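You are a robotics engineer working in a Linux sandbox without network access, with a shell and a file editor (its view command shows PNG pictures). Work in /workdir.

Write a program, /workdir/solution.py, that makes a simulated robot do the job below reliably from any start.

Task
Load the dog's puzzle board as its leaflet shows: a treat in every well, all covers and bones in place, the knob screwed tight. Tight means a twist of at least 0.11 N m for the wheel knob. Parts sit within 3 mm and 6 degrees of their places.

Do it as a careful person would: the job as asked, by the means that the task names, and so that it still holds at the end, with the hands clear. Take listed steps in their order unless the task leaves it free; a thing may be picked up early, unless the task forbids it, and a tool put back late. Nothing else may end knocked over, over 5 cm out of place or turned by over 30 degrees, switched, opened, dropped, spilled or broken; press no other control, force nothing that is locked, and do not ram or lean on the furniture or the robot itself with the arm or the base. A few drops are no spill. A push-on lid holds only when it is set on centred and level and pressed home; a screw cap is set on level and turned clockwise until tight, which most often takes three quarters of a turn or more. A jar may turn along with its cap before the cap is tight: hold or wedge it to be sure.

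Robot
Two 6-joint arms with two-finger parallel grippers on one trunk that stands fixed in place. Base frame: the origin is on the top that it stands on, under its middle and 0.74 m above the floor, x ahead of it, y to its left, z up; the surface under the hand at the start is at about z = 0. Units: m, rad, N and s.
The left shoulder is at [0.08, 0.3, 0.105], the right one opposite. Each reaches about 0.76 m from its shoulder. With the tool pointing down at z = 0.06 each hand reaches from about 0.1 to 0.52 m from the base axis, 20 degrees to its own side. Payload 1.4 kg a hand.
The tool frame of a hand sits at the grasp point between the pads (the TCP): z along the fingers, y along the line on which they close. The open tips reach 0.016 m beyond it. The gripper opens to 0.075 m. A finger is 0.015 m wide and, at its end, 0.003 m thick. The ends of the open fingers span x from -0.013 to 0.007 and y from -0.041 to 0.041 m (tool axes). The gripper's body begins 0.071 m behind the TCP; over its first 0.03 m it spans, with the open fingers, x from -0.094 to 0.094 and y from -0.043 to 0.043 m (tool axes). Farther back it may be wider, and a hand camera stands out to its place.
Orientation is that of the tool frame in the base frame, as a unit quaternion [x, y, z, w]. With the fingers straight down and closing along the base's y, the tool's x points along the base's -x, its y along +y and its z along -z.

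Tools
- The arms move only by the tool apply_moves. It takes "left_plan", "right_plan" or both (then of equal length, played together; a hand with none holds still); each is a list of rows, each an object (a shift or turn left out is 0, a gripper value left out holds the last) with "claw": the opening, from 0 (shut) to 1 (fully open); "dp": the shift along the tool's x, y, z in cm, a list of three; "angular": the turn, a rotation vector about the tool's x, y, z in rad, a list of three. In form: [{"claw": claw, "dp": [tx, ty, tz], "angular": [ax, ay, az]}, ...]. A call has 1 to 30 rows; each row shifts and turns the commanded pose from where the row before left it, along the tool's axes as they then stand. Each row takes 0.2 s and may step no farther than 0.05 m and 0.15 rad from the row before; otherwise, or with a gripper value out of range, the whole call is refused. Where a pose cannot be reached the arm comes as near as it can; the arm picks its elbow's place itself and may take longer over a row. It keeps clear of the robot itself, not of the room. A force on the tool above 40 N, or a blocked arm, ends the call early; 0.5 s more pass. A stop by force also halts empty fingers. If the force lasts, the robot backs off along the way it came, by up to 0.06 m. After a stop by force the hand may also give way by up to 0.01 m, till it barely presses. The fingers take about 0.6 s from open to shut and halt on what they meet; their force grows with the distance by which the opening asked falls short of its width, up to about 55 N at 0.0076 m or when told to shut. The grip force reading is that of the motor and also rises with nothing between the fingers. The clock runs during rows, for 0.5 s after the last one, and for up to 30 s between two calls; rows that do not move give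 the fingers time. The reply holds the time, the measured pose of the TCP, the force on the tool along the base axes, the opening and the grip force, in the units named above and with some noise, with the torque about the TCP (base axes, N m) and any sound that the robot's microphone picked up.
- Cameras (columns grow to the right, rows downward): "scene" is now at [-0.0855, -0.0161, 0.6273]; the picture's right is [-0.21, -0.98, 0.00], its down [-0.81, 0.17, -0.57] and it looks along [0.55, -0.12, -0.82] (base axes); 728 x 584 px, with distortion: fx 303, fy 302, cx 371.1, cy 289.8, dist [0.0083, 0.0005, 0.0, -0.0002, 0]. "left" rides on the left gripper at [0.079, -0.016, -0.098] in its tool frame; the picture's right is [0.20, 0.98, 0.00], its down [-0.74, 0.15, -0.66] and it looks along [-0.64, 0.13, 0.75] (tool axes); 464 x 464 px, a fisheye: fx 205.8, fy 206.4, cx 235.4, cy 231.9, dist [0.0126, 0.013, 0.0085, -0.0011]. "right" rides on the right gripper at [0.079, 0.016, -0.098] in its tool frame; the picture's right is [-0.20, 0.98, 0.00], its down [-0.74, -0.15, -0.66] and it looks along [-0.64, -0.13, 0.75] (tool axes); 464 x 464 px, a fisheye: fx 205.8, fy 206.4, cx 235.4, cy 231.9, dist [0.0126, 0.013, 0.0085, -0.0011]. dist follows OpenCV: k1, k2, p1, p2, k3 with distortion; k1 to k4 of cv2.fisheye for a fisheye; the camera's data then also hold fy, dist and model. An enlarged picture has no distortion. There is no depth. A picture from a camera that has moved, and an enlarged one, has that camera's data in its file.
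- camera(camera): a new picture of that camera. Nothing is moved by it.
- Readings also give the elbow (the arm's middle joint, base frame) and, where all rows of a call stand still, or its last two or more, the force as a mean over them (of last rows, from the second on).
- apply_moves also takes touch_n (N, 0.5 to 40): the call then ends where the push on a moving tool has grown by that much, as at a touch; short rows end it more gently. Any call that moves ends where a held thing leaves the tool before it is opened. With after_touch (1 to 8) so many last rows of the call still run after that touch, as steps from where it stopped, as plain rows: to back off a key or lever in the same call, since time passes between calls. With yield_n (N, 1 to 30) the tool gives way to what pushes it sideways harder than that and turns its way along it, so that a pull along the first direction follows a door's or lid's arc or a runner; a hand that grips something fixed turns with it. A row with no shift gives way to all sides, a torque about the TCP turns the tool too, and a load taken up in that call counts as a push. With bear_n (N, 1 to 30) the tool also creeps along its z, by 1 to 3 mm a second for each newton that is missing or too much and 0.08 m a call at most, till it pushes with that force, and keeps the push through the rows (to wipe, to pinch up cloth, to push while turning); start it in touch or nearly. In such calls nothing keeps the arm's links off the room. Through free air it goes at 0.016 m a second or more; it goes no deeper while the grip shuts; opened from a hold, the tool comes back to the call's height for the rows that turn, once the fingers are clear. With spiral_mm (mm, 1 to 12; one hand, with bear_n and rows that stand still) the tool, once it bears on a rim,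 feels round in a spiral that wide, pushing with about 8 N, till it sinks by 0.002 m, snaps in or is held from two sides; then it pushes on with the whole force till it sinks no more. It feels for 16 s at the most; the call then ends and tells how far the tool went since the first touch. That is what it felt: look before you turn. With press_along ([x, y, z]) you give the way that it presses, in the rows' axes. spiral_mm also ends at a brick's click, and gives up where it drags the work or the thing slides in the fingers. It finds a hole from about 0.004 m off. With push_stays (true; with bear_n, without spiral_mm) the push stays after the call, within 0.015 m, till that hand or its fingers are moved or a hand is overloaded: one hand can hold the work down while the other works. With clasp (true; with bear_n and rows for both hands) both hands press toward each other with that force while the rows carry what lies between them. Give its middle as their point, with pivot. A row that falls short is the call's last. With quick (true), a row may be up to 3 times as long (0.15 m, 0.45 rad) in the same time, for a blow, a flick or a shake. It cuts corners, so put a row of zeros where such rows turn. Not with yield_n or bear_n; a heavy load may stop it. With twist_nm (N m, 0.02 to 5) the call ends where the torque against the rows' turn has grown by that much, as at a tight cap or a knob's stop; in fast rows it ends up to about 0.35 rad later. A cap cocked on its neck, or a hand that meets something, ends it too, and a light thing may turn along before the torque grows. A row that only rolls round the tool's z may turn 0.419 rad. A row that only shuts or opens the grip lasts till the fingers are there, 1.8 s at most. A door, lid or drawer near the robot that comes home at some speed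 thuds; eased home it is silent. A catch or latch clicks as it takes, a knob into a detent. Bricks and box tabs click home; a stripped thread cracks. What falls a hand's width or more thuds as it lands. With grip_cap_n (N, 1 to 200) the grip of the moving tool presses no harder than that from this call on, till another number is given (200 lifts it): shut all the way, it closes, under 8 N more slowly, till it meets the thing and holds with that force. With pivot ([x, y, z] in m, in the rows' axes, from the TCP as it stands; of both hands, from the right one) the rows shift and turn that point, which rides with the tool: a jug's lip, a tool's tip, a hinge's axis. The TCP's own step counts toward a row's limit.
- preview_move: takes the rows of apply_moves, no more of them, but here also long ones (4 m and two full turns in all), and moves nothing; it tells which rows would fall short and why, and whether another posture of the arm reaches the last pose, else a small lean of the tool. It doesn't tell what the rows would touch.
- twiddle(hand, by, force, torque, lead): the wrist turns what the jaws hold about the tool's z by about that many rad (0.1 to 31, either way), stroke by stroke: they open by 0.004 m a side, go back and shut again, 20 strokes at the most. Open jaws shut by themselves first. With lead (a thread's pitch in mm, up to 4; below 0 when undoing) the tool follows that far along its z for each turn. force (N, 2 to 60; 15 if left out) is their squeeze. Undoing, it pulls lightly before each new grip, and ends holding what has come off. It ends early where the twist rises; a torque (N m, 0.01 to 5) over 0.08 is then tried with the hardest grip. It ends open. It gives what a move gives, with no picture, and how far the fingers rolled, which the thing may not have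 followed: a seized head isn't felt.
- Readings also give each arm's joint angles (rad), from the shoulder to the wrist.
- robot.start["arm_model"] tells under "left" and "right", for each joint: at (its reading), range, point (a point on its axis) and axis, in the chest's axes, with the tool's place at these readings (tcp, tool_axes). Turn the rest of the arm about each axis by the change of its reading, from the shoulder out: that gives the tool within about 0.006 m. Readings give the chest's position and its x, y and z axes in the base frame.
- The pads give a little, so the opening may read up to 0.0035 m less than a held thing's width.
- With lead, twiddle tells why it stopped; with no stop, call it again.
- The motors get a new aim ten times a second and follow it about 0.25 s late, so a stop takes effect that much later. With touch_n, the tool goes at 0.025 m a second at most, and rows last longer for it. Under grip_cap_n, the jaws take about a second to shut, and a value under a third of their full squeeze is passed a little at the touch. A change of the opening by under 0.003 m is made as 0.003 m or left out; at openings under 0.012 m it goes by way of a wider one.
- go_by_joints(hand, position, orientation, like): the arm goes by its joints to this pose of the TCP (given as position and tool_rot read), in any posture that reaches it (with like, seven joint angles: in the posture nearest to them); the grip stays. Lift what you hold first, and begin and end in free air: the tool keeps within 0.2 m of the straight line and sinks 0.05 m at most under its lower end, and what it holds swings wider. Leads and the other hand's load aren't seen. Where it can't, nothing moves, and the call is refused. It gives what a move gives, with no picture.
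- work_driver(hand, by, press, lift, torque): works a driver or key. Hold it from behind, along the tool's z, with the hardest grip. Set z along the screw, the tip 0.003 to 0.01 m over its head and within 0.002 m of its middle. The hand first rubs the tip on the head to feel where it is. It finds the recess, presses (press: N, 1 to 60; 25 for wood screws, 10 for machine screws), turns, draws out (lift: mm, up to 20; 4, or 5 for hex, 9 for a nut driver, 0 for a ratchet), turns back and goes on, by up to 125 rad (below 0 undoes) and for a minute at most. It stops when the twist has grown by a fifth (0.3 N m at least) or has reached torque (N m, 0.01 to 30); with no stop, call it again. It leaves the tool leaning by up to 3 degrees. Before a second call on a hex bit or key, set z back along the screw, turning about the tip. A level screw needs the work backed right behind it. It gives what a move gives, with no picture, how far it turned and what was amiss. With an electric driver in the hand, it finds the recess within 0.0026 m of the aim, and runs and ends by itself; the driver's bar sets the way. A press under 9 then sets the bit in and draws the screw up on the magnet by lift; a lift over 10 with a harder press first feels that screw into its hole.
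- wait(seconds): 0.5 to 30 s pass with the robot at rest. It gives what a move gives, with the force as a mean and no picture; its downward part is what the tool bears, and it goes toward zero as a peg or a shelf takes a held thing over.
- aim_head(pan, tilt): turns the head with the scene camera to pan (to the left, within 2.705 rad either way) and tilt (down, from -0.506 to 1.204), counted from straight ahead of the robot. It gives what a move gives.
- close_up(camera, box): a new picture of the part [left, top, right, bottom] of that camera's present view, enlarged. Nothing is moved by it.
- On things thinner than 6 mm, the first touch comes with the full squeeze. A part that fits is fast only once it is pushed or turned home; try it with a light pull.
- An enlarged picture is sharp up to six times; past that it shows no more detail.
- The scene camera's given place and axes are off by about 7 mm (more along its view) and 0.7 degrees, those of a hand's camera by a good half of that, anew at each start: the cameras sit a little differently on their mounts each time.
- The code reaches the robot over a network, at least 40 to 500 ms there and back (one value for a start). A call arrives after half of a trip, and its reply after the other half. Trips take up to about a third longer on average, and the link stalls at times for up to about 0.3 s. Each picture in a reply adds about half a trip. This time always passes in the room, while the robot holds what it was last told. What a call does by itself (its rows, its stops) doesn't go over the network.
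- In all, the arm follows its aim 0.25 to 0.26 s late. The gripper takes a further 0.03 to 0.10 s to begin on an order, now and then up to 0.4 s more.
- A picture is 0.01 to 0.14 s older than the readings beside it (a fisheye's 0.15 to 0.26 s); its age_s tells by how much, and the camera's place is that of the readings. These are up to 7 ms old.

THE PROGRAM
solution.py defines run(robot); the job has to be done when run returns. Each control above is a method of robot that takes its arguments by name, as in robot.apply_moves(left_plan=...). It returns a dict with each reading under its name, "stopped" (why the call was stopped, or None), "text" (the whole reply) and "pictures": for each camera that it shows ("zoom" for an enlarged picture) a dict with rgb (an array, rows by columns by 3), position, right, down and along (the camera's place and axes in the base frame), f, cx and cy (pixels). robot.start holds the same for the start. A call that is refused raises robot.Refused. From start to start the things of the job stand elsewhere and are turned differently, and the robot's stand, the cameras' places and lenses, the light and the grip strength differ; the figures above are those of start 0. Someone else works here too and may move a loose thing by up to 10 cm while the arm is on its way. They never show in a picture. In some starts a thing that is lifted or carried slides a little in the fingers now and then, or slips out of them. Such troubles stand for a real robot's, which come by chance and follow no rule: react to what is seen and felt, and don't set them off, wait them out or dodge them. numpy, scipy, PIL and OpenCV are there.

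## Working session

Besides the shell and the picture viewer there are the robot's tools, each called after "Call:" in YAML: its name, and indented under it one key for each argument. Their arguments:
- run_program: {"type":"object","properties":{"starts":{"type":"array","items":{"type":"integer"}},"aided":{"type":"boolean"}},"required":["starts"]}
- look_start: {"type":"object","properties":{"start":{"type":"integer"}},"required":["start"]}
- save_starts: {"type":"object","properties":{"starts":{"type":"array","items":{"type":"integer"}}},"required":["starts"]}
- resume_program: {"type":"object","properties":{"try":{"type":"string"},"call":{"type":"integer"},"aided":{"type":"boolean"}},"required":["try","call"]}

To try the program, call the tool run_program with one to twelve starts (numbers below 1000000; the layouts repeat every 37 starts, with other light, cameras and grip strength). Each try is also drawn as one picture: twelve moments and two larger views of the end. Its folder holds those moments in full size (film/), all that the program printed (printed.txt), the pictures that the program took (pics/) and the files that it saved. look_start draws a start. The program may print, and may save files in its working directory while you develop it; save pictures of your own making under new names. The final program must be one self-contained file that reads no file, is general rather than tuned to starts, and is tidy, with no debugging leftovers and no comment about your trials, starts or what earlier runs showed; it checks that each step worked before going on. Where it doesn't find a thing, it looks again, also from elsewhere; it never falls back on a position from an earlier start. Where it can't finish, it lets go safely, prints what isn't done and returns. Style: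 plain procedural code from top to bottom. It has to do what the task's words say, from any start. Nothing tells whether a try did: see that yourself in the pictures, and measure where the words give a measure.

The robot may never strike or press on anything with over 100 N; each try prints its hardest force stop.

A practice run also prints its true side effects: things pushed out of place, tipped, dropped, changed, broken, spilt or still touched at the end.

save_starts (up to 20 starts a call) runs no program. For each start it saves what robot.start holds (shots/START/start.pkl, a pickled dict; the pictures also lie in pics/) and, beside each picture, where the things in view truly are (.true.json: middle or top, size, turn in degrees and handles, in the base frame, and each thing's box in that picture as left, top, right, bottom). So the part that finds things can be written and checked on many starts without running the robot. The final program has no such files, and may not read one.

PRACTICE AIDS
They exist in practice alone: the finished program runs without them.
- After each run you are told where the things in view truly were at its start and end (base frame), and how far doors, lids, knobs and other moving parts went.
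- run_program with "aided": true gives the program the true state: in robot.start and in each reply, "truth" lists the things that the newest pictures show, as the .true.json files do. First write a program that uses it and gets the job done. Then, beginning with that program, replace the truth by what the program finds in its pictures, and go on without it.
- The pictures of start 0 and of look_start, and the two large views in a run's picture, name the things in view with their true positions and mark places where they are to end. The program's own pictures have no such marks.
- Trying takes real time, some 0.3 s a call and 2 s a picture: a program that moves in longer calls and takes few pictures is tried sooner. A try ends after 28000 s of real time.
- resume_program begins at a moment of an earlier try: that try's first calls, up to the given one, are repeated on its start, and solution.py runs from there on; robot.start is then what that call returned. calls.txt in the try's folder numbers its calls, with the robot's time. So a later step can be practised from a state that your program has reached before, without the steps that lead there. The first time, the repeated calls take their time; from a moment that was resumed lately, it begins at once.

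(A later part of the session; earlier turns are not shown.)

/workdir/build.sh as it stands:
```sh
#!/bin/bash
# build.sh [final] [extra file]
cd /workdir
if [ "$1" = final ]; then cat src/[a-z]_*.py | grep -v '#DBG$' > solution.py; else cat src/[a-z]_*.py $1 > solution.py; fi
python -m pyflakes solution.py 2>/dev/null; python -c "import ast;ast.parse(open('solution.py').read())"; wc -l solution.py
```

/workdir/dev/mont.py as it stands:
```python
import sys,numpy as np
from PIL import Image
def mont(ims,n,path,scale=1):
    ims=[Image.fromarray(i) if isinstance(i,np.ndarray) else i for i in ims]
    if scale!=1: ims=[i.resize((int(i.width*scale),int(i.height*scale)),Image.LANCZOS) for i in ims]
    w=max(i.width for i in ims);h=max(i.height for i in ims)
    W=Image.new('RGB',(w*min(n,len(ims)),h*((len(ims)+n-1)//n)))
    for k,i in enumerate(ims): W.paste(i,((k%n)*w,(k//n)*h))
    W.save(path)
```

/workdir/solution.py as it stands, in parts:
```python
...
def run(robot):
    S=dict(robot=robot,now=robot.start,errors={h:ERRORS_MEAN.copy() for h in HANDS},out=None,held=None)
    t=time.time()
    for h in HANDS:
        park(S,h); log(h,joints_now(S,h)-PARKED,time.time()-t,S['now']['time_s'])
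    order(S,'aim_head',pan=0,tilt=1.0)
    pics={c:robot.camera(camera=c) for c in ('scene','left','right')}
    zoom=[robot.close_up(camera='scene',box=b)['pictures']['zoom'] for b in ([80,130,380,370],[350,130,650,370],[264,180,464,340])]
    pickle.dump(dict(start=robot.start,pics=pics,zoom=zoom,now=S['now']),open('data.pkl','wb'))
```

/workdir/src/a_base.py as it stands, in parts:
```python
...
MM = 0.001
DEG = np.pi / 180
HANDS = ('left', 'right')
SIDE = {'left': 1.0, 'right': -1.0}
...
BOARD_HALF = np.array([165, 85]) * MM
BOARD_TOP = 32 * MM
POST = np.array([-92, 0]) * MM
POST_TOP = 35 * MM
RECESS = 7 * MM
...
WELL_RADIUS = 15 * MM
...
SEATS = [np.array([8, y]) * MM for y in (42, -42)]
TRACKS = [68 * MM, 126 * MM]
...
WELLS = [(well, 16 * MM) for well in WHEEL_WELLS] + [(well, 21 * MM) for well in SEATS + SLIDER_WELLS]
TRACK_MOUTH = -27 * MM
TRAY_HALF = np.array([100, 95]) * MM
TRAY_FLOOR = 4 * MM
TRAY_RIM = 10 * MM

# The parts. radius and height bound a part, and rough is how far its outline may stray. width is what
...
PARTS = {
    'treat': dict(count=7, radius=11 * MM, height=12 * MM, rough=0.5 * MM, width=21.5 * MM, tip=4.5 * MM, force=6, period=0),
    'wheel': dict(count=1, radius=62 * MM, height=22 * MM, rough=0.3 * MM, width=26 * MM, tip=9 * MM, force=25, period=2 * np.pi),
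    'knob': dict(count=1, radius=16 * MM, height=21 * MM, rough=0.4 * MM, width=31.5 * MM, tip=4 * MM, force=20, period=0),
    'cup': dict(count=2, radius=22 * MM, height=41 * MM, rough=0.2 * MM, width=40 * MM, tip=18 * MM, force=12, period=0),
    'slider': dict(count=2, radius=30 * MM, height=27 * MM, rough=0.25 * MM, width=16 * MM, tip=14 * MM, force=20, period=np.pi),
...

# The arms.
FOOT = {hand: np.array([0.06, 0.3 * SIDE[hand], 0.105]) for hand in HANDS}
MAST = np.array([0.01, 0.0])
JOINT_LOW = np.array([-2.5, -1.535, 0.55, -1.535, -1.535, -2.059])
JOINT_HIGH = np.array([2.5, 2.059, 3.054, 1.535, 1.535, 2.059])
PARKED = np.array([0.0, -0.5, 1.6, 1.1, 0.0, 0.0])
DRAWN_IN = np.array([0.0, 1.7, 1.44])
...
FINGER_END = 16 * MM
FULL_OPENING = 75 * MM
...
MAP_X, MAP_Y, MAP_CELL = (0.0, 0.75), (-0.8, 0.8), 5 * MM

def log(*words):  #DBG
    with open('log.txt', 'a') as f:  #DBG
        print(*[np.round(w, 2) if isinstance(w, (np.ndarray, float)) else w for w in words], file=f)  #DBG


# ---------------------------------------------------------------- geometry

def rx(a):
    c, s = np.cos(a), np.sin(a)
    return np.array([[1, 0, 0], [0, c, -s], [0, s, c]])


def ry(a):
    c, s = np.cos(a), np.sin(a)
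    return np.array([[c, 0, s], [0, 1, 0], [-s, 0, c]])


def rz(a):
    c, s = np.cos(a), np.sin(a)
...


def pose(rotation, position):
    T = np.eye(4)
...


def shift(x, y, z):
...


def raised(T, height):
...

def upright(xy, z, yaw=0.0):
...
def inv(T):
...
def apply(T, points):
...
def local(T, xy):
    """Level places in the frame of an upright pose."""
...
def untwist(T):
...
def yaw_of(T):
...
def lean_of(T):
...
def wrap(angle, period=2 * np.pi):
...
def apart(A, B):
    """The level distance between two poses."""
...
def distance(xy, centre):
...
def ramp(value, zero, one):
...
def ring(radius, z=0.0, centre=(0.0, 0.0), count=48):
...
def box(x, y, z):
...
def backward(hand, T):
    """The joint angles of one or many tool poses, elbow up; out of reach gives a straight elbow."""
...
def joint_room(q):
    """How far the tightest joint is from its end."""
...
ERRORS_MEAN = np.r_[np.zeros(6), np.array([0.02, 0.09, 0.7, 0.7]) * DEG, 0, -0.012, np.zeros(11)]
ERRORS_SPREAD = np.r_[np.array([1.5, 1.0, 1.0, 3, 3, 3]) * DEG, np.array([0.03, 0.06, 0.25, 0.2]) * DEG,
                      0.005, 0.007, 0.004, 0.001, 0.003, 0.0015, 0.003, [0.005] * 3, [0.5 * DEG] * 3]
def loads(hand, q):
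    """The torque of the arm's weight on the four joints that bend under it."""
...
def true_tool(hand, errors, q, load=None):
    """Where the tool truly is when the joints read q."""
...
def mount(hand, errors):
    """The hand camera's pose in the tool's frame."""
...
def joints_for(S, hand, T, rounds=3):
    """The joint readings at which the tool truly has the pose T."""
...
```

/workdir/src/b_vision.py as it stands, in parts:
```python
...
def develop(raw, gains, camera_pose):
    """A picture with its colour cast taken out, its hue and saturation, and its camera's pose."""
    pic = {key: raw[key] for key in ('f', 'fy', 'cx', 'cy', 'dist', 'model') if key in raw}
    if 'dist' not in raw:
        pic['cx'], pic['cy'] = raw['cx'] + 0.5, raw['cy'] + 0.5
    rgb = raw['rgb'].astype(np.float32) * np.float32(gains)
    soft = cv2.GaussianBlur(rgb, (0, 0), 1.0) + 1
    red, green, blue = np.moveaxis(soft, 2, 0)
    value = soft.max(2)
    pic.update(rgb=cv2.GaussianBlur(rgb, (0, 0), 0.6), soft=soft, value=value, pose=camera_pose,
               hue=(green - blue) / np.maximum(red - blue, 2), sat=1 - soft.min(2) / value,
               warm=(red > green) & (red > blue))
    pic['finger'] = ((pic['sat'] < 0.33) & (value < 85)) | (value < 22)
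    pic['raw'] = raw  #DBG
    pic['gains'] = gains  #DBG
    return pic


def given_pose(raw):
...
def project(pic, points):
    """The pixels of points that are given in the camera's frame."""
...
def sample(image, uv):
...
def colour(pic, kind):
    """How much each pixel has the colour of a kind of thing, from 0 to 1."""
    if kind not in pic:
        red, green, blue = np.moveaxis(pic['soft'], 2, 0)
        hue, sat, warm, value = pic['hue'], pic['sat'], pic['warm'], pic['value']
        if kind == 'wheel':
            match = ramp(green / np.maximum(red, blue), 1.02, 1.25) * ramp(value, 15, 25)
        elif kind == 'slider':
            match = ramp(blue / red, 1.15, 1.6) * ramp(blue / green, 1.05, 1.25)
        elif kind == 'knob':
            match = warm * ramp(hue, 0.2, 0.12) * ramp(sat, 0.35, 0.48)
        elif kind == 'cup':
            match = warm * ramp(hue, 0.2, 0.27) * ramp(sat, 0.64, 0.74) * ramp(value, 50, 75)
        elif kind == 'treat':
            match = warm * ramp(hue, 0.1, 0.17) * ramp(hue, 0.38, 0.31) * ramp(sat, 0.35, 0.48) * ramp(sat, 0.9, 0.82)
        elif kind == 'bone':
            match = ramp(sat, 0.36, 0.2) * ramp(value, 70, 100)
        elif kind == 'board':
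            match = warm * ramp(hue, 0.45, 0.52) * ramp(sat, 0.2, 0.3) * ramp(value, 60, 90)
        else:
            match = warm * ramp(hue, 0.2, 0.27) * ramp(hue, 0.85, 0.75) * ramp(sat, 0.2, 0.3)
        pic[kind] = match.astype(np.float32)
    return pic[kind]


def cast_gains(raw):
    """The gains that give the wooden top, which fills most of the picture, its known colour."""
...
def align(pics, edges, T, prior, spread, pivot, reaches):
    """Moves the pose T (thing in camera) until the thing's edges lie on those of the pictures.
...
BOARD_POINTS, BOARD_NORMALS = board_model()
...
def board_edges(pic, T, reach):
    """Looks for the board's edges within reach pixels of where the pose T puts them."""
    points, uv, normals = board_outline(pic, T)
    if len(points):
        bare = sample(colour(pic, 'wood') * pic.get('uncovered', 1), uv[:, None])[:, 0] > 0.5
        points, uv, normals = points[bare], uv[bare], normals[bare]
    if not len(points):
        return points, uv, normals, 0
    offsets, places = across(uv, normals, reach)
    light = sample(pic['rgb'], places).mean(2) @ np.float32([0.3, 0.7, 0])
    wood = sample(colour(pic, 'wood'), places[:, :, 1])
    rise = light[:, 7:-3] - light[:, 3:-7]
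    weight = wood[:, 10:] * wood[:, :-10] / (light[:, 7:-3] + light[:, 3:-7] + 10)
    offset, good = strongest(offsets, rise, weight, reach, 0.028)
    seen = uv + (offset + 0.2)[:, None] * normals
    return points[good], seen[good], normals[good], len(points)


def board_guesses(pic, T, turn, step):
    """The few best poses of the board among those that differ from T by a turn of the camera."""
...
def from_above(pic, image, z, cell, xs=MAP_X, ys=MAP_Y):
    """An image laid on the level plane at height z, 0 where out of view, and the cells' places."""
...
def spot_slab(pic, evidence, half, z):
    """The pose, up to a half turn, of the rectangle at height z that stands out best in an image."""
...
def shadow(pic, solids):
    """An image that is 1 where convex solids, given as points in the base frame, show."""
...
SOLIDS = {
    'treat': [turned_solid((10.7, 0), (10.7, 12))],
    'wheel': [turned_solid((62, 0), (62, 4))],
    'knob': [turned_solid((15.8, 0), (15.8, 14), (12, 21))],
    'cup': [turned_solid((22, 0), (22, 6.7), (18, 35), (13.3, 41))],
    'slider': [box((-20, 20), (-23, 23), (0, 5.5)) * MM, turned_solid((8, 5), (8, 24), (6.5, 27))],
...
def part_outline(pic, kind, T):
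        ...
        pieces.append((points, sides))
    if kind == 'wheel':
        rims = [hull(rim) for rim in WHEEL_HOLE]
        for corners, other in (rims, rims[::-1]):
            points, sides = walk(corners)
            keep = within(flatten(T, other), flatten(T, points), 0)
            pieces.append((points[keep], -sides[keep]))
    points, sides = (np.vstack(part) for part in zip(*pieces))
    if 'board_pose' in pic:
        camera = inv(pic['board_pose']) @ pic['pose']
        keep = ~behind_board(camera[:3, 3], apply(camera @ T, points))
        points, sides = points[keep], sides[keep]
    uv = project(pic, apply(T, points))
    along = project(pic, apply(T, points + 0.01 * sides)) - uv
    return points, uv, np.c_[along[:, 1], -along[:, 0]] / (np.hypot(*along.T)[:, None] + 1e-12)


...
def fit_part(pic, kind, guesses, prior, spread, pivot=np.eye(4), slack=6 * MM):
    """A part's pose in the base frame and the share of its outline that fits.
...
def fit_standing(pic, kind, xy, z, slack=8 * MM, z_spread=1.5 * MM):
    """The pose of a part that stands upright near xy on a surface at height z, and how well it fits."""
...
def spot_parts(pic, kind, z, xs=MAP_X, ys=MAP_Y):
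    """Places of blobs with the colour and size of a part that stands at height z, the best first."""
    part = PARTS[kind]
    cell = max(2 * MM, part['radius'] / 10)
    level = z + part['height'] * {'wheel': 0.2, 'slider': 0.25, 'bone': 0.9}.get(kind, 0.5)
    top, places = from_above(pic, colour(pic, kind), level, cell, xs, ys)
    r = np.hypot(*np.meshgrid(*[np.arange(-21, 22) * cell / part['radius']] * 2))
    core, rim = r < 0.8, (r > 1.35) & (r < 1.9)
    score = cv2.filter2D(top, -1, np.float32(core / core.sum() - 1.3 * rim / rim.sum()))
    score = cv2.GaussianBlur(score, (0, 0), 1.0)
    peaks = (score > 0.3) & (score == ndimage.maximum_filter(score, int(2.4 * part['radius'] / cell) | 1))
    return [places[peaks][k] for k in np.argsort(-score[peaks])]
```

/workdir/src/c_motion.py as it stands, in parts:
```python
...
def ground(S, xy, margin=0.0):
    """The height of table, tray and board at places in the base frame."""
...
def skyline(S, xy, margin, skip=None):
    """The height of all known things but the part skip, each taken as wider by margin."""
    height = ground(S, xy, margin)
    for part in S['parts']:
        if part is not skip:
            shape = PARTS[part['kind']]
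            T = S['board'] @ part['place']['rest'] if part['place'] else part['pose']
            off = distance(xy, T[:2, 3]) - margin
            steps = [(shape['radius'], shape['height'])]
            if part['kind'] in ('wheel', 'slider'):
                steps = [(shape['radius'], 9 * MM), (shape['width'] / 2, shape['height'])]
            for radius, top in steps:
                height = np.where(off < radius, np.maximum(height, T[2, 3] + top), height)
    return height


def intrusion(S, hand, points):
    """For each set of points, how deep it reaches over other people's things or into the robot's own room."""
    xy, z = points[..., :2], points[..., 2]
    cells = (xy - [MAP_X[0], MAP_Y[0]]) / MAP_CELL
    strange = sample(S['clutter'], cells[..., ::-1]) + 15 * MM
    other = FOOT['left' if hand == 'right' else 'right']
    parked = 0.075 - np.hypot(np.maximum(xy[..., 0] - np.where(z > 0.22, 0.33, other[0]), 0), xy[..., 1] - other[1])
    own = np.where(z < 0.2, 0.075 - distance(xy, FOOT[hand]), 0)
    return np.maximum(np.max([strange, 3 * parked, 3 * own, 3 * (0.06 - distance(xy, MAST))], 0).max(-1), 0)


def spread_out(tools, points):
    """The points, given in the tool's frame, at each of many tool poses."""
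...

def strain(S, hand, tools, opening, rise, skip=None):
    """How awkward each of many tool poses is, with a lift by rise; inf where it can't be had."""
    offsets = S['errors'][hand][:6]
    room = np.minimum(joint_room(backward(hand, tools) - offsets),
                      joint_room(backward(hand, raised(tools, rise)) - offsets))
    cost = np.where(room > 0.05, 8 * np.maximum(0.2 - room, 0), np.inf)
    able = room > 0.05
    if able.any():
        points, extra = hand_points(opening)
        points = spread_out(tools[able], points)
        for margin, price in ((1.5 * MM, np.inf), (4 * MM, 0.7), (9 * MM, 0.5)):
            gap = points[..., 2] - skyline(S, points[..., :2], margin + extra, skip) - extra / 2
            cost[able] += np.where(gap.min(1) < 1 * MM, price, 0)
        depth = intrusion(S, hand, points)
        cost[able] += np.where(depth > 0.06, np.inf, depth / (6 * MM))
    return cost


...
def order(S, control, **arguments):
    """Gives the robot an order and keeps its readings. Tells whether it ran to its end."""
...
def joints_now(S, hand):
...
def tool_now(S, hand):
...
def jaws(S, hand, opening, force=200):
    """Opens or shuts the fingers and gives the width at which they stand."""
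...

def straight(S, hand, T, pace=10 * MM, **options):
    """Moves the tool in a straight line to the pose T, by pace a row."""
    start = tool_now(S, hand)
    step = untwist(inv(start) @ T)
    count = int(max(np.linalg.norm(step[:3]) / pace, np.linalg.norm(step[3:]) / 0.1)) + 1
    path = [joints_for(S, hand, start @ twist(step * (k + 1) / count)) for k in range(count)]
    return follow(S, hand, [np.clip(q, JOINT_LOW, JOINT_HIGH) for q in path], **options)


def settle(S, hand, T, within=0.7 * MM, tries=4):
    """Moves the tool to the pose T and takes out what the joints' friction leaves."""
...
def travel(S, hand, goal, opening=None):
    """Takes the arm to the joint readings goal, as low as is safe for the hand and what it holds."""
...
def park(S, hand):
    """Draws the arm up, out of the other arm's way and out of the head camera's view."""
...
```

Call:
run_program:
  starts: [0,4,7]
  aided: true

```text
start 0: the program ran to its end; ended at 10 s after 9 calls; force stops 0; side effects: none; picture: runs/006_start0/film.png
truly, at the start (base frame, m): puzzle board middle [0.36, -0.04, 0.033], turned -90.0 degrees; dog treat middle [0.381, 0.206, 0.01], turned -89.0 degrees; dog treat middle [0.428, 0.235, 0.01], turned -66.0 degrees; dog treat middle [0.427, 0.29, 0.01], turned -43.0 degrees; dog treat middle [0.379, 0.316, 0.01], turned -20.0 degrees; dog treat middle [0.332, 0.288, 0.01], turned 3.0 degrees; dog treat middle [0.333, 0.233, 0.01], turned 26.0 degrees; dog treat middle [0.38, 0.261, 0.01], turned 49.0 degrees; puzzle wheel middle [0.487, -0.388, 0.011], turned -97.0 degrees; hiding cup middle [0.445, -0.269, 0.021], turned 136.0 degrees; hiding cup middle [0.508, 0.014, 0.021], turned -22.0 degrees; puzzle slider middle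 [0.34, -0.298, 0.014], turned 112.0 degrees; locking bone middle [0.224, -0.284, 0.011], turned -40.0 degrees; puzzle slider middle [0.516, -0.09, 0.014], turned -35.0 degrees; locking bone middle [0.332, -0.423, 0.011], turned 83.0 degrees; wheel knob middle [0.127, -0.138, 0.011], turned -36.0 degrees
truly, at the end (base frame, m): puzzle board middle [0.36, -0.04, 0.033], turned -90.0 degrees; dog treat middle [0.381, 0.206, 0.01], turned -89.0 degrees; dog treat middle [0.428, 0.235, 0.01], turned -66.0 degrees; dog treat middle [0.427, 0.29, 0.01], turned -43.0 degrees; dog treat middle [0.379, 0.316, 0.01], turned -20.0 degrees; dog treat middle [0.332, 0.288, 0.01], turned 3.0 degrees; dog treat middle [0.333, 0.233, 0.01], turned 26.0 degrees; dog treat middle [0.38, 0.261, 0.01], turned 49.0 degrees; puzzle wheel middle [0.487, -0.388, 0.011], turned -97.0 degrees; hiding cup middle [0.445, -0.269, 0.021], turned 136.0 degrees; hiding cup middle [0.508, 0.014, 0.021], turned -22.0 degrees; puzzle slider middle [0.34, -0.298, 0.014], turned 112.0 degrees; locking bone middle [0.224, -0.284, 0.011], turned -40.0 degrees; puzzle slider middle [0.516, -0.09, 0.014], turned -35.0 degrees; locking bone middle [0.332, -0.423, 0.011], turned 83.0 degrees; wheel knob middle [0.127, -0.138, 0.011], turned -36.0 degrees

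start 4: the program ran to its end; ended at 13 s after 9 calls; force stops 0; side effects: none; picture: runs/006_start4/film.png
truly, at the start (base frame, m): puzzle board middle [0.362, 0.274, 0.033], turned -92.0 degrees; dog treat middle [0.377, 0.533, 0.01], turned -73.0 degrees; dog treat middle [0.415, 0.573, 0.01], turned -50.0 degrees; dog treat middle [0.399, 0.625, 0.01], turned -27.0 degrees; dog treat middle [0.346, 0.638, 0.01], turned -4.0 degrees; dog treat middle [0.308, 0.598, 0.01], turned 19.0 degrees; dog treat middle [0.324, 0.546, 0.01], turned 42.0 degrees; dog treat middle [0.362, 0.585, 0.01], turned 65.0 degrees; puzzle wheel middle [0.379, -0.004, 0.011], turned 106.0 degrees; hiding cup middle [0.508, 0.417, 0.021], turned -105.0 degrees; hiding cup middle [0.523, 0.192, 0.021], turned 167.0 degrees; puzzle slider middle [0.17, 0.199, 0.014], turned 65.0 degrees; locking bone middle [0.206, -0.065, 0.011], turned -80.0 degrees; puzzle slider middle [0.121, -0.084, 0.014], turned 135.0 degrees; locking bone middle [0.123, 0.093, 0.011], turned 176.0 degrees; wheel knob middle [0.487, 0.116, 0.011], turned 80.0 degrees
truly, at the end (base frame, m): puzzle board middle [0.362, 0.274, 0.033], turned -92.0 degrees; dog treat middle [0.377, 0.533, 0.01], turned -73.0 degrees; dog treat middle [0.415, 0.573, 0.01], turned -50.0 degrees; dog treat middle [0.399, 0.625, 0.01], turned -27.0 degrees; dog treat middle [0.346, 0.638, 0.01], turned -4.0 degrees; dog treat middle [0.308, 0.598, 0.01], turned 19.0 degrees; dog treat middle [0.324, 0.546, 0.01], turned 42.0 degrees; dog treat middle [0.362, 0.585, 0.01], turned 65.0 degrees; puzzle wheel middle [0.379, -0.004, 0.011], turned 106.0 degrees; hiding cup middle [0.508, 0.417, 0.021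], turned -105.0 degrees; hiding cup middle [0.523, 0.192, 0.021], turned 167.0 degrees; puzzle slider middle [0.17, 0.199, 0.014], turned 65.0 degrees; locking bone middle [0.206, -0.065, 0.011], turned -80.0 degrees; puzzle slider middle [0.121, -0.084, 0.014], turned 135.0 degrees; locking bone middle [0.123, 0.093, 0.011], turned 176.0 degrees; wheel knob middle [0.487, 0.116, 0.011], turned 80.0 degrees

start 7: the program ran to its end; ended at 9 s after 9 calls; force stops 0; side effects: none; picture: runs/006_start7/film.png
truly, at the start (base frame, m): puzzle board middle [0.36, -0.09, 0.033], turned -90.0 degrees; dog treat middle [0.374, 0.16, 0.01], turned -93.0 degrees; dog treat middle [0.423, 0.184, 0.01], turned -70.0 degrees; dog treat middle [0.426, 0.239, 0.01], turned -47.0 degrees; dog treat middle [0.38, 0.269, 0.01], turned -24.0 degrees; dog treat middle [0.331, 0.245, 0.01], turned -1.0 degrees; dog treat middle [0.328, 0.19, 0.01], turned 22.0 degrees; dog treat middle [0.377, 0.214, 0.01], turned 45.0 degrees; puzzle wheel middle [0.617, -0.444, 0.011], turned 33.0 degrees; hiding cup middle [0.5, -0.093, 0.021], turned -175.0 degrees; hiding cup middle [0.191, -0.021, 0.021], turned 45.0 degrees; puzzle slider middle [0.453, -0.389, 0.014], turned -18.0 degrees; locking bone middle [0.333, -0.561, 0.011], turned 144.0 degrees; puzzle slider middle [0.19, -0.327, 0.014], turned 77.0 degrees; locking bone middle [0.16, -0.254, 0.011], turned -16.0 degrees; wheel knob middle [0.478, -0.218, 0.011], turned 1.0 degrees
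truly, at the end (base frame, m): puzzle board middle [0.36, -0.09, 0.033], turned -90.0 degrees; dog treat middle [0.374, 0.16, 0.01], turned -93.0 degrees; dog treat middle [0.423, 0.184, 0.01], turned -70.0 degrees; dog treat middle [0.426, 0.239, 0.01], turned -47.0 degrees; dog treat middle [0.38, 0.269, 0.01], turned -24.0 degrees; dog treat middle [0.331, 0.245, 0.01], turned -1.0 degrees; dog treat middle [0.328, 0.19, 0.01], turned 22.0 degrees; dog treat middle [0.377, 0.214, 0.01], turned 45.0 degrees; puzzle wheel middle [0.617, -0.444, 0.011], turned 33.0 degrees; hiding cup middle [0.5, -0.093, 0.021], turned -175.0 degrees; hiding cup middle [0.191, -0.021, 0.021], turned 45.0 degrees; puzzle slider middle [0.453, -0.389, 0.014], turned -18.0 degrees; locking bone middle [0.333, -0.561, 0.011], turned 144.0 degrees; puzzle slider middle [0.19, -0.327, 0.014], turned 77.0 degrees; locking bone middle [0.16, -0.254, 0.011], turned -16.0 degrees; wheel knob middle [0.478, -0.218, 0.011], turned 1.0 degrees
```

```bash
cd /workdir; cat runs/006_start{0,4,7}/log.txt; rm -f /tmp/a.png; python - <<'E'
import pickle,sys,numpy as np,cv2
sys.path.insert(0,'dev')
from mont import mont
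ims=[]
for s in (0,4,7):
    D=pickle.load(open(f'runs/006_start{s}/data.pkl','rb'))
    p=D['pics']['scene']['pictures']['scene']; print({k:v for k,v in p.items() if k!='rgb'}); ims.append(p['rgb'])
    print([(z['rgb'].shape,z['f'],z['cx'],z['cy']) for z in D['zoom']])
print(D['now']['text']); print(D['now']['right_position'],D['now']['right_tool_rot'])
ims.append(cv2.resize(D['zoom'][1]['rgb'],(728,584)))
mont(ims,2,'/tmp/a.png',1)
E
```

```text
left [-0.  0.  0. -0. -0.  0.] 1.78 3.2
right [-0.01  0.01 -0.01  0.01 -0.01 -0.01] 3.68 6.5
left [ 0.   -0.01  0.01 -0.    0.   -0.  ] 3.2 5.9
right [0.   0.   0.   0.   0.01 0.  ] 5.54 9.2
left [-0. -0. -0.  0. -0.  0.] 1.73 3.2
right [-0.    0.   -0.    0.01 -0.01 -0.  ] 3.5 6.4
{'position': array([-0.0859,  0.    ,  0.6249]), 'right': array([ 0.001, -1.   ,  0.   ]), 'down': array([-8.415e-01, -8.000e-04, -5.403e-01]), 'along': array([ 5.403e-01,  5.000e-04, -8.415e-01]), 'f': 303.0, 'cx': 371.1, 'cy': 289.8, 'fy': 302.0, 'dist': array([ 0.0083,  0.0005,  0.    , -0.0002,  0.    ]), 'model': 'radial', 'age_s': 0.053}
[((581, 728, 3), 732.3, 702.0, 386.6), ((581, 728, 3), 732.3, 54.6, 386.6), ((581, 728, 3), 1097.3, 389.4, 398.5)]
{'position': array([-0.086 , -0.    ,  0.6249]), 'right': array([-3.e-04, -1.e+00,  0.e+00]), 'down': array([-8.414e-01,  3.000e-04, -5.403e-01]), 'along': array([ 5.403e-01, -2.000e-04, -8.414e-01]), 'f': 342.4, 'cx': 371.1, 'cy': 289.8, 'fy': 341.4, 'dist': array([ 0.0083,  0.0005,  0.    , -0.0002,  0.    ]), 'model': 'radial', 'age_s': 0.05}
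[((581, 728, 3), 827.9, 702.7, 386.6), ((581, 728, 3), 827.9, 54.0, 386.6), ((581, 728, 3), 1241.0, 389.5, 398.7)]
{'position': array([-0.0858,  0.    ,  0.625 ]), 'right': array([ 7.e-04, -1.e+00,  0.e+00]), 'down': array([-8.408e-01, -6.000e-04, -5.414e-01]), 'along': array([ 5.414e-01,  4.000e-04, -8.408e-01]), 'f': 316.3, 'cx': 371.1, 'cy': 289.8, 'fy': 315.3, 'dist': array([ 0.0083,  0.0005,  0.    , -0.0002,  0.    ]), 'model': 'radial', 'age_s': 0.025}
[((581, 728, 3), 764.7, 702.2, 386.6), ((581, 728, 3), 764.7, 54.4, 386.6), ((581, 728, 3), 1146.3, 389.5, 398.7)]
time_s: 7.6
left_position: [0.312, 0.2992, 0.3247]
left_tool_rot: [0.002, 0.891, 0.0, 0.453]
left_contact_force: [-0.3, -0.4, 0.4]
left_moment: [-0.01, 0.02, 0.01]
left_grip_width: 0.0749
left_gripper_force: 0.0
left_joint angles: [0.005, -0.501, 0.0, 1.599, 1.103, 1.573, -0.002]
left_elbow: [-0.0471, 0.3, 0.337]
right_position: [0.3125, -0.2998, 0.3243]
right_tool_rot: [-0.002, 0.892, 0.001, 0.452]
right_contact_force: [0.5, -0.2, -0.1]
right_moment: [-0.01, 0.04, 0.04]
right_grip_width: 0.0749
right_gripper_force: 0.0
right_joint angles: [0.0, -0.497, 0.0, 1.595, 1.107, 1.569, -0.002]
right_elbow: [-0.046, -0.3002, 0.3369]
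chest position: [-0.0001, 0.0001, 0.105]
chest axes: [[1.0, 0.0, 0.0], [0.0, 1.0, 0.0], [0.0, 0.0, 1.0]]
head pan, tilt: [0.0, 0.998]
[0.3125, -0.2998, 0.3243] [-0.002, 0.892, 0.001, 0.452]
```

View /tmp/a.png

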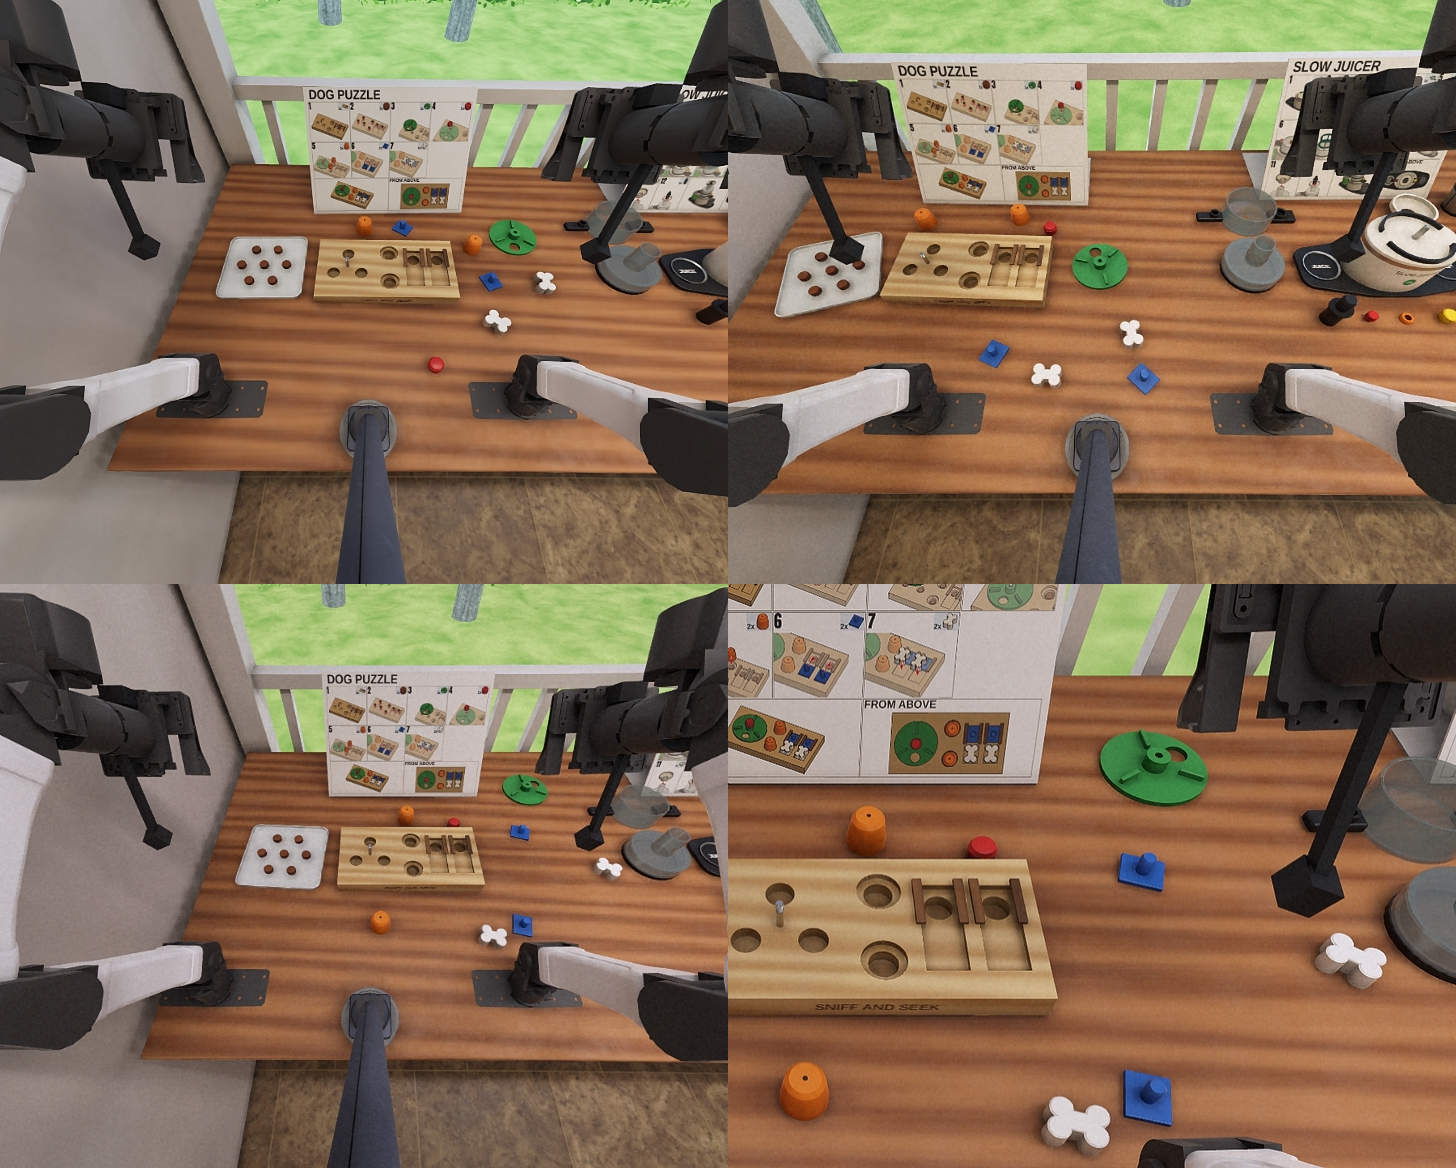

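```bash
cd /workdir; cat > dev/zc.py <<'E'
exec(open('src/a_base.py').read()+open('src/b_vision.py').read())
def off(full,z):
    h,w=z['rgb'].shape[:2]; u,v=np.meshgrid(np.arange(w),np.arange(h))
    rays=np.dstack([(u-z['cx'])/z['f'],(v-z['cy'])/z.get('fy',z['f']),np.ones(u.shape)])
    uv=project(full,rays).astype(np.float32)
    a=cv2.remap(full['rgb'].astype(np.float32),uv[...,0],uv[...,1],cv2.INTER_CUBIC).mean(2); b=z['rgb'].astype(np.float32).mean(2)
    k=z['f']/full['f']; b=cv2.GaussianBlur(b,(0,0),.5*k)
    W=np.eye(2,3,dtype=np.float32); cc,W=cv2.findTransformECC(a,b,W,cv2.MOTION_AFFINE,(3,100,1e-6),None,3)
    c=np.array([w/2,h/2,1]); return k,W@c-c[:2],np.diag(W)-1,cc
D=pickle.load(open('runs/005_start0/data.pkl','rb'))
for d in D['data'][::2]+D['fing'][::3]:
    k,o,s,cc=off(d['pic'],d['zoom']); print(d['hand'],round(k,2),o.round(2),s.round(4),round(cc,3),d['zoom']['cx'],d['zoom']['cy'],d['zoom']['rgb'].shape)
for s in (0,4):
  D=pickle.load(open(f'runs/006_start{s}/data.pkl','rb'))
  for z in D['zoom']:
    k,o,s,cc=off(D['pics']['scene']['pictures']['scene'],z); print('scene',round(k,2),o.round(2),s.round(4),round(cc,3))
E
python dev/zc.py
```

```text
left 8.0 [ 5.36 -0.5 ] [0.021  0.0364] 0.986 260.6 523.8 (464, 464, 3)
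left 8.41 [5.65 1.7 ] [0.0204 0.0416] 0.989 266.2 595.7 (464, 464, 3)
right 1.95 [0.85 0.76] [-0.0007 -0.0013] 0.993 217.4 324.0 (464, 464, 3)
right 2.09 [0.68 0.59] [-0.0025 -0.0039] 0.994 222.6 352.2 (464, 464, 3)
right 5.27 [1.77 3.27] [-0.011  -0.0087] 0.976 208.3 424.9 (464, 464, 3)
right 4.91 [5.3  1.32] [0.0081 0.0008] 0.973 209.6 399.4 (464, 464, 3)
right 5.24 [2.28 1.88] [-0.0044  0.0092] 0.966 208.4 452.4 (464, 464, 3)
right 4.53 [1.59 1.66] [-0.0037  0.0027] 0.989 206.0 415.8 (464, 464, 3)
right 4.89 [2.48 1.69] [-0.0036 -0.0007] 0.992 201.2 458.4 (464, 464, 3)
right 6.43 [ 1.78 -0.04] [-0.0043 -0.014 ] 0.932 203.9 449.5 (464, 464, 3)
right 6.84 [4.95 2.53] [-0.0036  0.0021] 0.927 205.5 538.4 (464, 464, 3)
right 2.41 [1.4  1.17] [-0.0002  0.0013] 0.989 233.0 252.7 (464, 464, 3)
right 2.41 [1.45 1.29] [0.0002 0.0002] 0.989 233.0 252.7 (464, 464, 3)
left 2.41 [1.26 0.77] [-0.0014 -0.    ] 0.996 233.0 252.7 (464, 464, 3)
left 2.41 [1.2  0.88] [-0.0013  0.0005] 0.995 233.0 252.7 (464, 464, 3)
scene 2.42 [0.62 0.55] [-0.0004  0.0003] 0.993
scene 2.42 [0.67 0.5 ] [0.0006 0.0006] 0.992
scene 3.62 [0.89 0.99] [-0.0003  0.002 ] 0.984
scene 2.42 [0.75 0.55] [-0.0007  0.0003] 0.991
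scene 2.42 [0.65 0.54] [0.0004 0.0006] 0.99
scene 3.62 [1.01 0.96] [-0.0015  0.0026] 0.982
```

```bash
cd /workdir; python - <<'E'
b=open('src/b_vision.py').read()
b=b.replace("""    if 'dist' not in raw:
        pic['cx'], pic['cy'] = raw['cx'] + 0.5, raw['cy'] + 0.5
""","""    if 'dist' in raw:
        pic['cx'], pic['cy'] = raw['cx'] - 0.5, raw['cy'] - 0.45
""")
b=b.replace("""        elif kind == 'board':""","""        elif kind == 'table':
            match = warm * ramp(hue, 0.15, 0.22) * ramp(sat, 0.3, 0.4)
        elif kind == 'board':""")
b=b.replace('''"""Places of blobs with the colour and size of a part that stands at height z, the best first."""''','''"""Scores and places of blobs with the colour and size of a part that stands at height z."""''')
b=b.replace("    return [places[peaks][k] for k in np.argsort(-score[peaks])]","    return list(zip(score[peaks], places[peaks]))").replace("(score > 0.3) &","(score > 0.2) &")
open('src/b_vision.py','w').write(b)
a=open('src/a_base.py').read()
a=a.replace("PARKED = np.array([0.0, -0.5, 1.6, 1.1, 0.0, 0.0])","PARKED = np.array([0.0, -0.6, 1.3, 1.0, 0.0, 0.0])")
open('src/a_base.py','w').write(a)
c=open('src/c_motion.py').read()
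c=c.replace("            T = S['board'] @ part['place']['rest'] if part['place'] else part['pose']\n","            T = part['pose']\n")
c=c.replace("np.where(z > 0.22, 0.33, other[0])","np.where(z > 0.3, 0.28, other[0])")
open('src/c_motion.py','w').write(c)
E
cat > src/d_look.py <<'E'
# ---------------------------------------------------------------- looking

def photograph(S, camera, points=None):
    """A camera's picture or, with points, an enlarged one that just holds them."""
    robot = S['robot']
    eye = S['head'] if camera == 'scene' else tool_now(S, camera) @ mount(camera, S['errors'][camera])
    if points is None:
        raw = robot.camera(camera=camera)['pictures'][camera]
    else:
        lens = robot.start['pictures'][camera]
        size = np.array(lens['rgb'].shape[1::-1])
        uv = project(lens, apply(inv(eye), points))
        half = np.clip((np.ptp(uv, axis=0) / size).max(), 0.14, 0.7) * size / 2
        middle = np.clip((uv.max(0) + uv.min(0)) / 2, half, size - half)
        raw = robot.close_up(camera=camera, box=[int(v) for v in (*(middle - half), *(middle + half))])['pictures']['zoom']
    pic = develop(raw, S['gains'][camera], eye)
    S['pics'] = S.get('pics', 0) + 1; pic['n'] = S['pics']  #DBG
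    if S['board'] is not None:
        pic['board_pose'] = S['board']
        pic['uncovered'] = 1 - shadow(pic, [apply(part['pose'], solid) for part in S['parts']
                                            for solid in SOLIDS[part['kind']]])
    return pic


def envelope(kind, T, margin):
    """Points round a part at the pose T."""
    shape = PARTS[kind]
    return apply(T, np.vstack([ring(shape['radius'] + margin, z, count=12) for z in (0, shape['height'])]))


def slab(T, half, low, high):
    return apply(T, box((-half[0], half[0]), (-half[1], half[1]), (low, high)))


def move_board(S, T):
    """Notes where the board now lies, and with it all that is in place on it."""
    S['board'] = upright(T[:2, 3], BOARD_TOP, yaw_of(T))
    for part in S['parts']:
        if part['place']:
            part['pose'] = S['board'] @ part['place']['rest']


def best_alignment(pic, guesses, spread, reaches):
    """Of some guesses at the board's pose in the camera, the one that fits best once refined, and how well."""
    best = (None, 0.0)
    for guess in guesses:
        T, fitting, wanted = align([pic], board_edges, guess, guess, spread, np.eye(4), reaches)
        if fitting / max(wanted, 150) > best[1]:
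            best = (T, fitting / max(wanted, 150))
    return best


def board_from_head(S):
    """The board's pose in the head camera's frame, or None."""
    pic = photograph(S, 'scene')
    spots = [spot_slab(pic, 2 * colour(pic, 'board') - colour(pic, 'wood'), BOARD_HALF, BOARD_TOP)]
    for spot in spots + ([S['board']] if S['board'] is not None else []):
        zoom = photograph(S, 'scene', slab(spot, BOARD_HALF + 0.025, -BOARD_TOP, POST_TOP))
        zoom.pop('uncovered', None)
        guesses = [guess for turn in (0, np.pi) for askew in (-3 * DEG, 0, 3 * DEG) for guess in
                   board_guesses(zoom, inv(zoom['pose']) @ spot @ upright((0, 0), 0, turn + askew), 1.5 * DEG, 0.25 * DEG)[:1]]
        T, fit = best_alignment(zoom, guesses, np.array([0.02, 0.02, 0.015, DEG, DEG, 5 * DEG]), (10, 6, 4, 3, 2, 2))
        log('  board from head', fit); keep(S, 'headboard', zoom, board=T)  #DBG
        if fit > 0.5:
            return T
    return None


def board_from_hand(S, pics, near):
    """The board's pose as a hand's pictures show it, truest at the pose near in its frame; or None."""
    eye = pics[0]['pose']
    prior = inv(eye) @ S['board']
    spread = np.array([0.01, 0.01, 1.5 * MM, 0.3 * DEG, 0.3 * DEG, 3 * DEG])
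    T, fitting, wanted = align(pics[:1], board_edges, prior, prior, spread, near, (7, 4, 2.5, 2))
    if fitting < max(0.55 * wanted, 40):
        log('      board search', fitting, wanted)  #DBG
        T, _ = best_alignment(pics[0], board_guesses(pics[0], prior, 7 * DEG, DEG), 2 * spread, (10, 6, 4, 2.5))
        if T is None:
            return None
    T, fitting, wanted = align(pics, board_edges, T, prior, spread, near, (3, 2, 2))
    log('      board', fitting, wanted, untwist(inv(prior @ near) @ T @ near) / np.repeat([MM, DEG], 3))  #DBG
    keep(S, 'handboard', pics[0], board=T)  #DBG
    if fitting < max(0.55 * wanted, 40):
        return None
    move_board(S, eye @ T)
    return eye @ T


def loose_parts(S, camera, pic, kind, near, count, reach=None):
    """The poses of up to count loose parts of a kind that a picture shows, within reach of the place near."""
    shape = PARTS[kind]
    xs, ys = (MAP_X, MAP_Y) if reach is None else [(at - reach - shape['radius'], at + reach + shape['radius']) for at in near]
    spots = []
    for level in (0.0, BOARD_TOP):
        for score, xy in spot_parts(pic, kind, level, xs, ys):
            z = ground(S, xy[None], 0.5 * shape['radius'])[0]
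            on_board = (abs(local(S['board'], xy)) < BOARD_HALF).all()
            taken = any(part['place'] and part['kind'] == kind and distance(xy, part['pose'][:2, 3]) < 1.3 * shape['radius']
                        for part in S['parts'])
            if on_board == (level > 0) and not taken:
                on_tray = kind == 'treat' and (z > 0 or on_board)
                spots.append((score + 0.5 * on_tray - distance(xy, near) * (0.4 if reach is None else 6), xy, z))
    found = []
    for _, xy, z in sorted(spots, key=lambda spot: -spot[0])[:count + 4]:
        if len(found) < count and all(distance(xy, T[:2, 3]) > shape['radius'] for T in found):
            zoom = photograph(S, camera, envelope(kind, upright(xy, z), 12 * MM))
            T, fit = fit_standing(zoom, kind, xy, z)
            log('    spot', kind, camera, xy / MM, z / MM, 'fit', fit, versus(S, kind, T)); keep(S, 'spot', zoom, kind=kind, T=T, fit=fit)  #DBG
            if fit > GOOD_FIT:
                found.append(upright(T[:2, 3], T[2, 3], yaw_of(T)))
    return found


def new_part(kind, T):
    return dict(kind=kind, pose=T, place=None, grip=None)


def map_clutter(S, pic):
    """Maps how deep each spot of the table lies inside anything that is no thing of the job."""
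    known = [slab(S['board'], BOARD_HALF + 5 * MM, -BOARD_TOP, 0), slab(S['tray'], TRAY_HALF + 10 * MM, 0, TRAY_RIM)]
    known += [envelope(part['kind'], part['pose'], 5 * MM) for part in S['parts']]
    bare, places = from_above(pic, np.maximum(colour(pic, 'table'), shadow(pic, known)), 0.0, MAP_CELL)
    strange = ndimage.binary_opening(bare < 0.5, np.ones((3, 3)))
    strange &= (places[..., 0] > 0.17) | (abs(places[..., 1]) > 0.38)
    S['clutter'] = (ndimage.distance_transform_edt(strange) - ndimage.distance_transform_edt(~strange)) * MAP_CELL
    keep(S, 'map', pic, clutter=S['clutter'], known=known)  #DBG


def survey(S, trusted=None):
    """Looks over the table with the head camera; the part trusted has just been seen from nearer."""
    if S['out']:
        park(S, S['out'])
    T = board_from_head(S)
    if T is None and S['board'] is None:
        raise Unfinished('the board was not found')
    if T is not None:
        move_board(S, S['head'] @ T)
    pic = photograph(S, 'scene')
    S['tray'] = raised(spot_slab(pic, colour(pic, 'bone'), TRAY_HALF, TRAY_RIM), -TRAY_RIM)
    log('  survey board', versus(S, 'board', S['board']), 'tray', S['tray'][:2, 3] / MM, yaw_of(S['tray']) / DEG)  #DBG
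    S['parts'] = [part for part in S['parts'] if part['place'] or part is S['held'] or part is trusted]
    for kind, shape in PARTS.items():
        kept = [part for part in S['parts'] if part['kind'] == kind]
        again = trusted is not None and trusted['kind'] == kind
        if len(kept) < shape['count']:
            found = loose_parts(S, 'scene', pic, kind, S['board'][:2, 3], shape['count'] - len(kept) + again)
            found = [T for T in found if not again or apart(T, trusted['pose']) > 1.5 * shape['radius']]
            S['parts'] += [new_part(kind, T) for T in found[:shape['count'] - len(kept)]]
    map_clutter(S, pic)
    log('  survey found', {kind: sum(p['kind'] == kind for p in S['parts']) for kind in PARTS})  #DBG


def search(S, kind):
    """Looks for a loose part of that kind from the head and then with each hand, all over its reach."""
    survey(S)
    for hand in HANDS:
        for swing in np.array([0, -35, -70, 35, 70]) * DEG * SIDE[hand]:
            for radius in (0.22, 0.42):
                if any(part['kind'] == kind and not part['place'] for part in S['parts']):
                    return
                T = pose(rz(swing) @ ry(np.pi - 10 * DEG), FOOT[hand] + rz(swing) @ [radius, 0, 0.04])
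                if strain(S, hand, T[None], FULL_OPENING, 0)[0] < 3:
                    travel(S, hand, joints_for(S, hand, T), FULL_OPENING)
                    found = loose_parts(S, hand, photograph(S, hand), kind, T[:2, 3], 1, 0.2)
                    S['parts'] += [new_part(kind, T) for T in found]


# ---------------------------------------------------------------- learning the arms' errors

def viewpoints(S, hand, count):
    """Safe and widely different postures in which the hand's camera has a good view of the board."""
    dice = np.random.default_rng(0)
    tools = np.array([pose(rz(yaw) @ ry(np.pi - 25 * DEG * tilt) @ rx(15 * DEG * side),
                           [*(S['board'][:2, 3] + 0.3 * np.array([x, y])), 0.145 + 0.02 * z])
                      for yaw, (x, y, z, tilt, side) in zip(dice.uniform(-np.pi, np.pi, 4000), dice.uniform(-1, 1, (4000, 5)))])
    tools = tools[joint_room(backward(hand, tools)) > 0.12]
    tools = tools[strain(S, hand, raised(tools, -0.04), FULL_OPENING, 0.04) < 1.2]
    seen = spread_out(np.linalg.inv(tools @ mount(hand, ERRORS_MEAN)), apply(S['board'], BOARD_POINTS[::5]))
    away = np.linalg.norm(seen, axis=2)
    clear = (seen[..., 2] > 0.6 * away) & (seen[..., 1] < 0.1 * away)
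    view = (clear * ramp(away, 0.45, 0.25)).mean(1)
    postures = backward(hand, tools[np.argsort(-view)[:max(len(view) // 3, count)]])
    chosen = list(postures[:1])
    while 0 < len(chosen) < min(count, len(postures)):
        gaps = np.linalg.norm((postures[:, None] - np.array(chosen)) * [1.5, 1, 1, 1.5, 3, 0.7], axis=2).min(1)
        chosen.append(postures[gaps.argmax()])
    log('  viewpoints', hand, len(view), np.sort(view)[[-1, -max(len(view) // 3, 1)]])  #DBG
    return chosen


def fit_errors(S, hands, views):
    """Finds the errors of these arms, and the board's place, that best explain the views."""
    board = S['board']
    views = [view for view in views if view[0] in hands]
    size = len(ERRORS_MEAN)

    def unpack(x):
        errors = {hand: ERRORS_MEAN + ERRORS_SPREAD * x[3 + k * size:3 + (k + 1) * size] for k, hand in enumerate(hands)}
        return errors, board @ upright(0.01 * x[:2], 0, DEG * x[2])

    def misfits(x):
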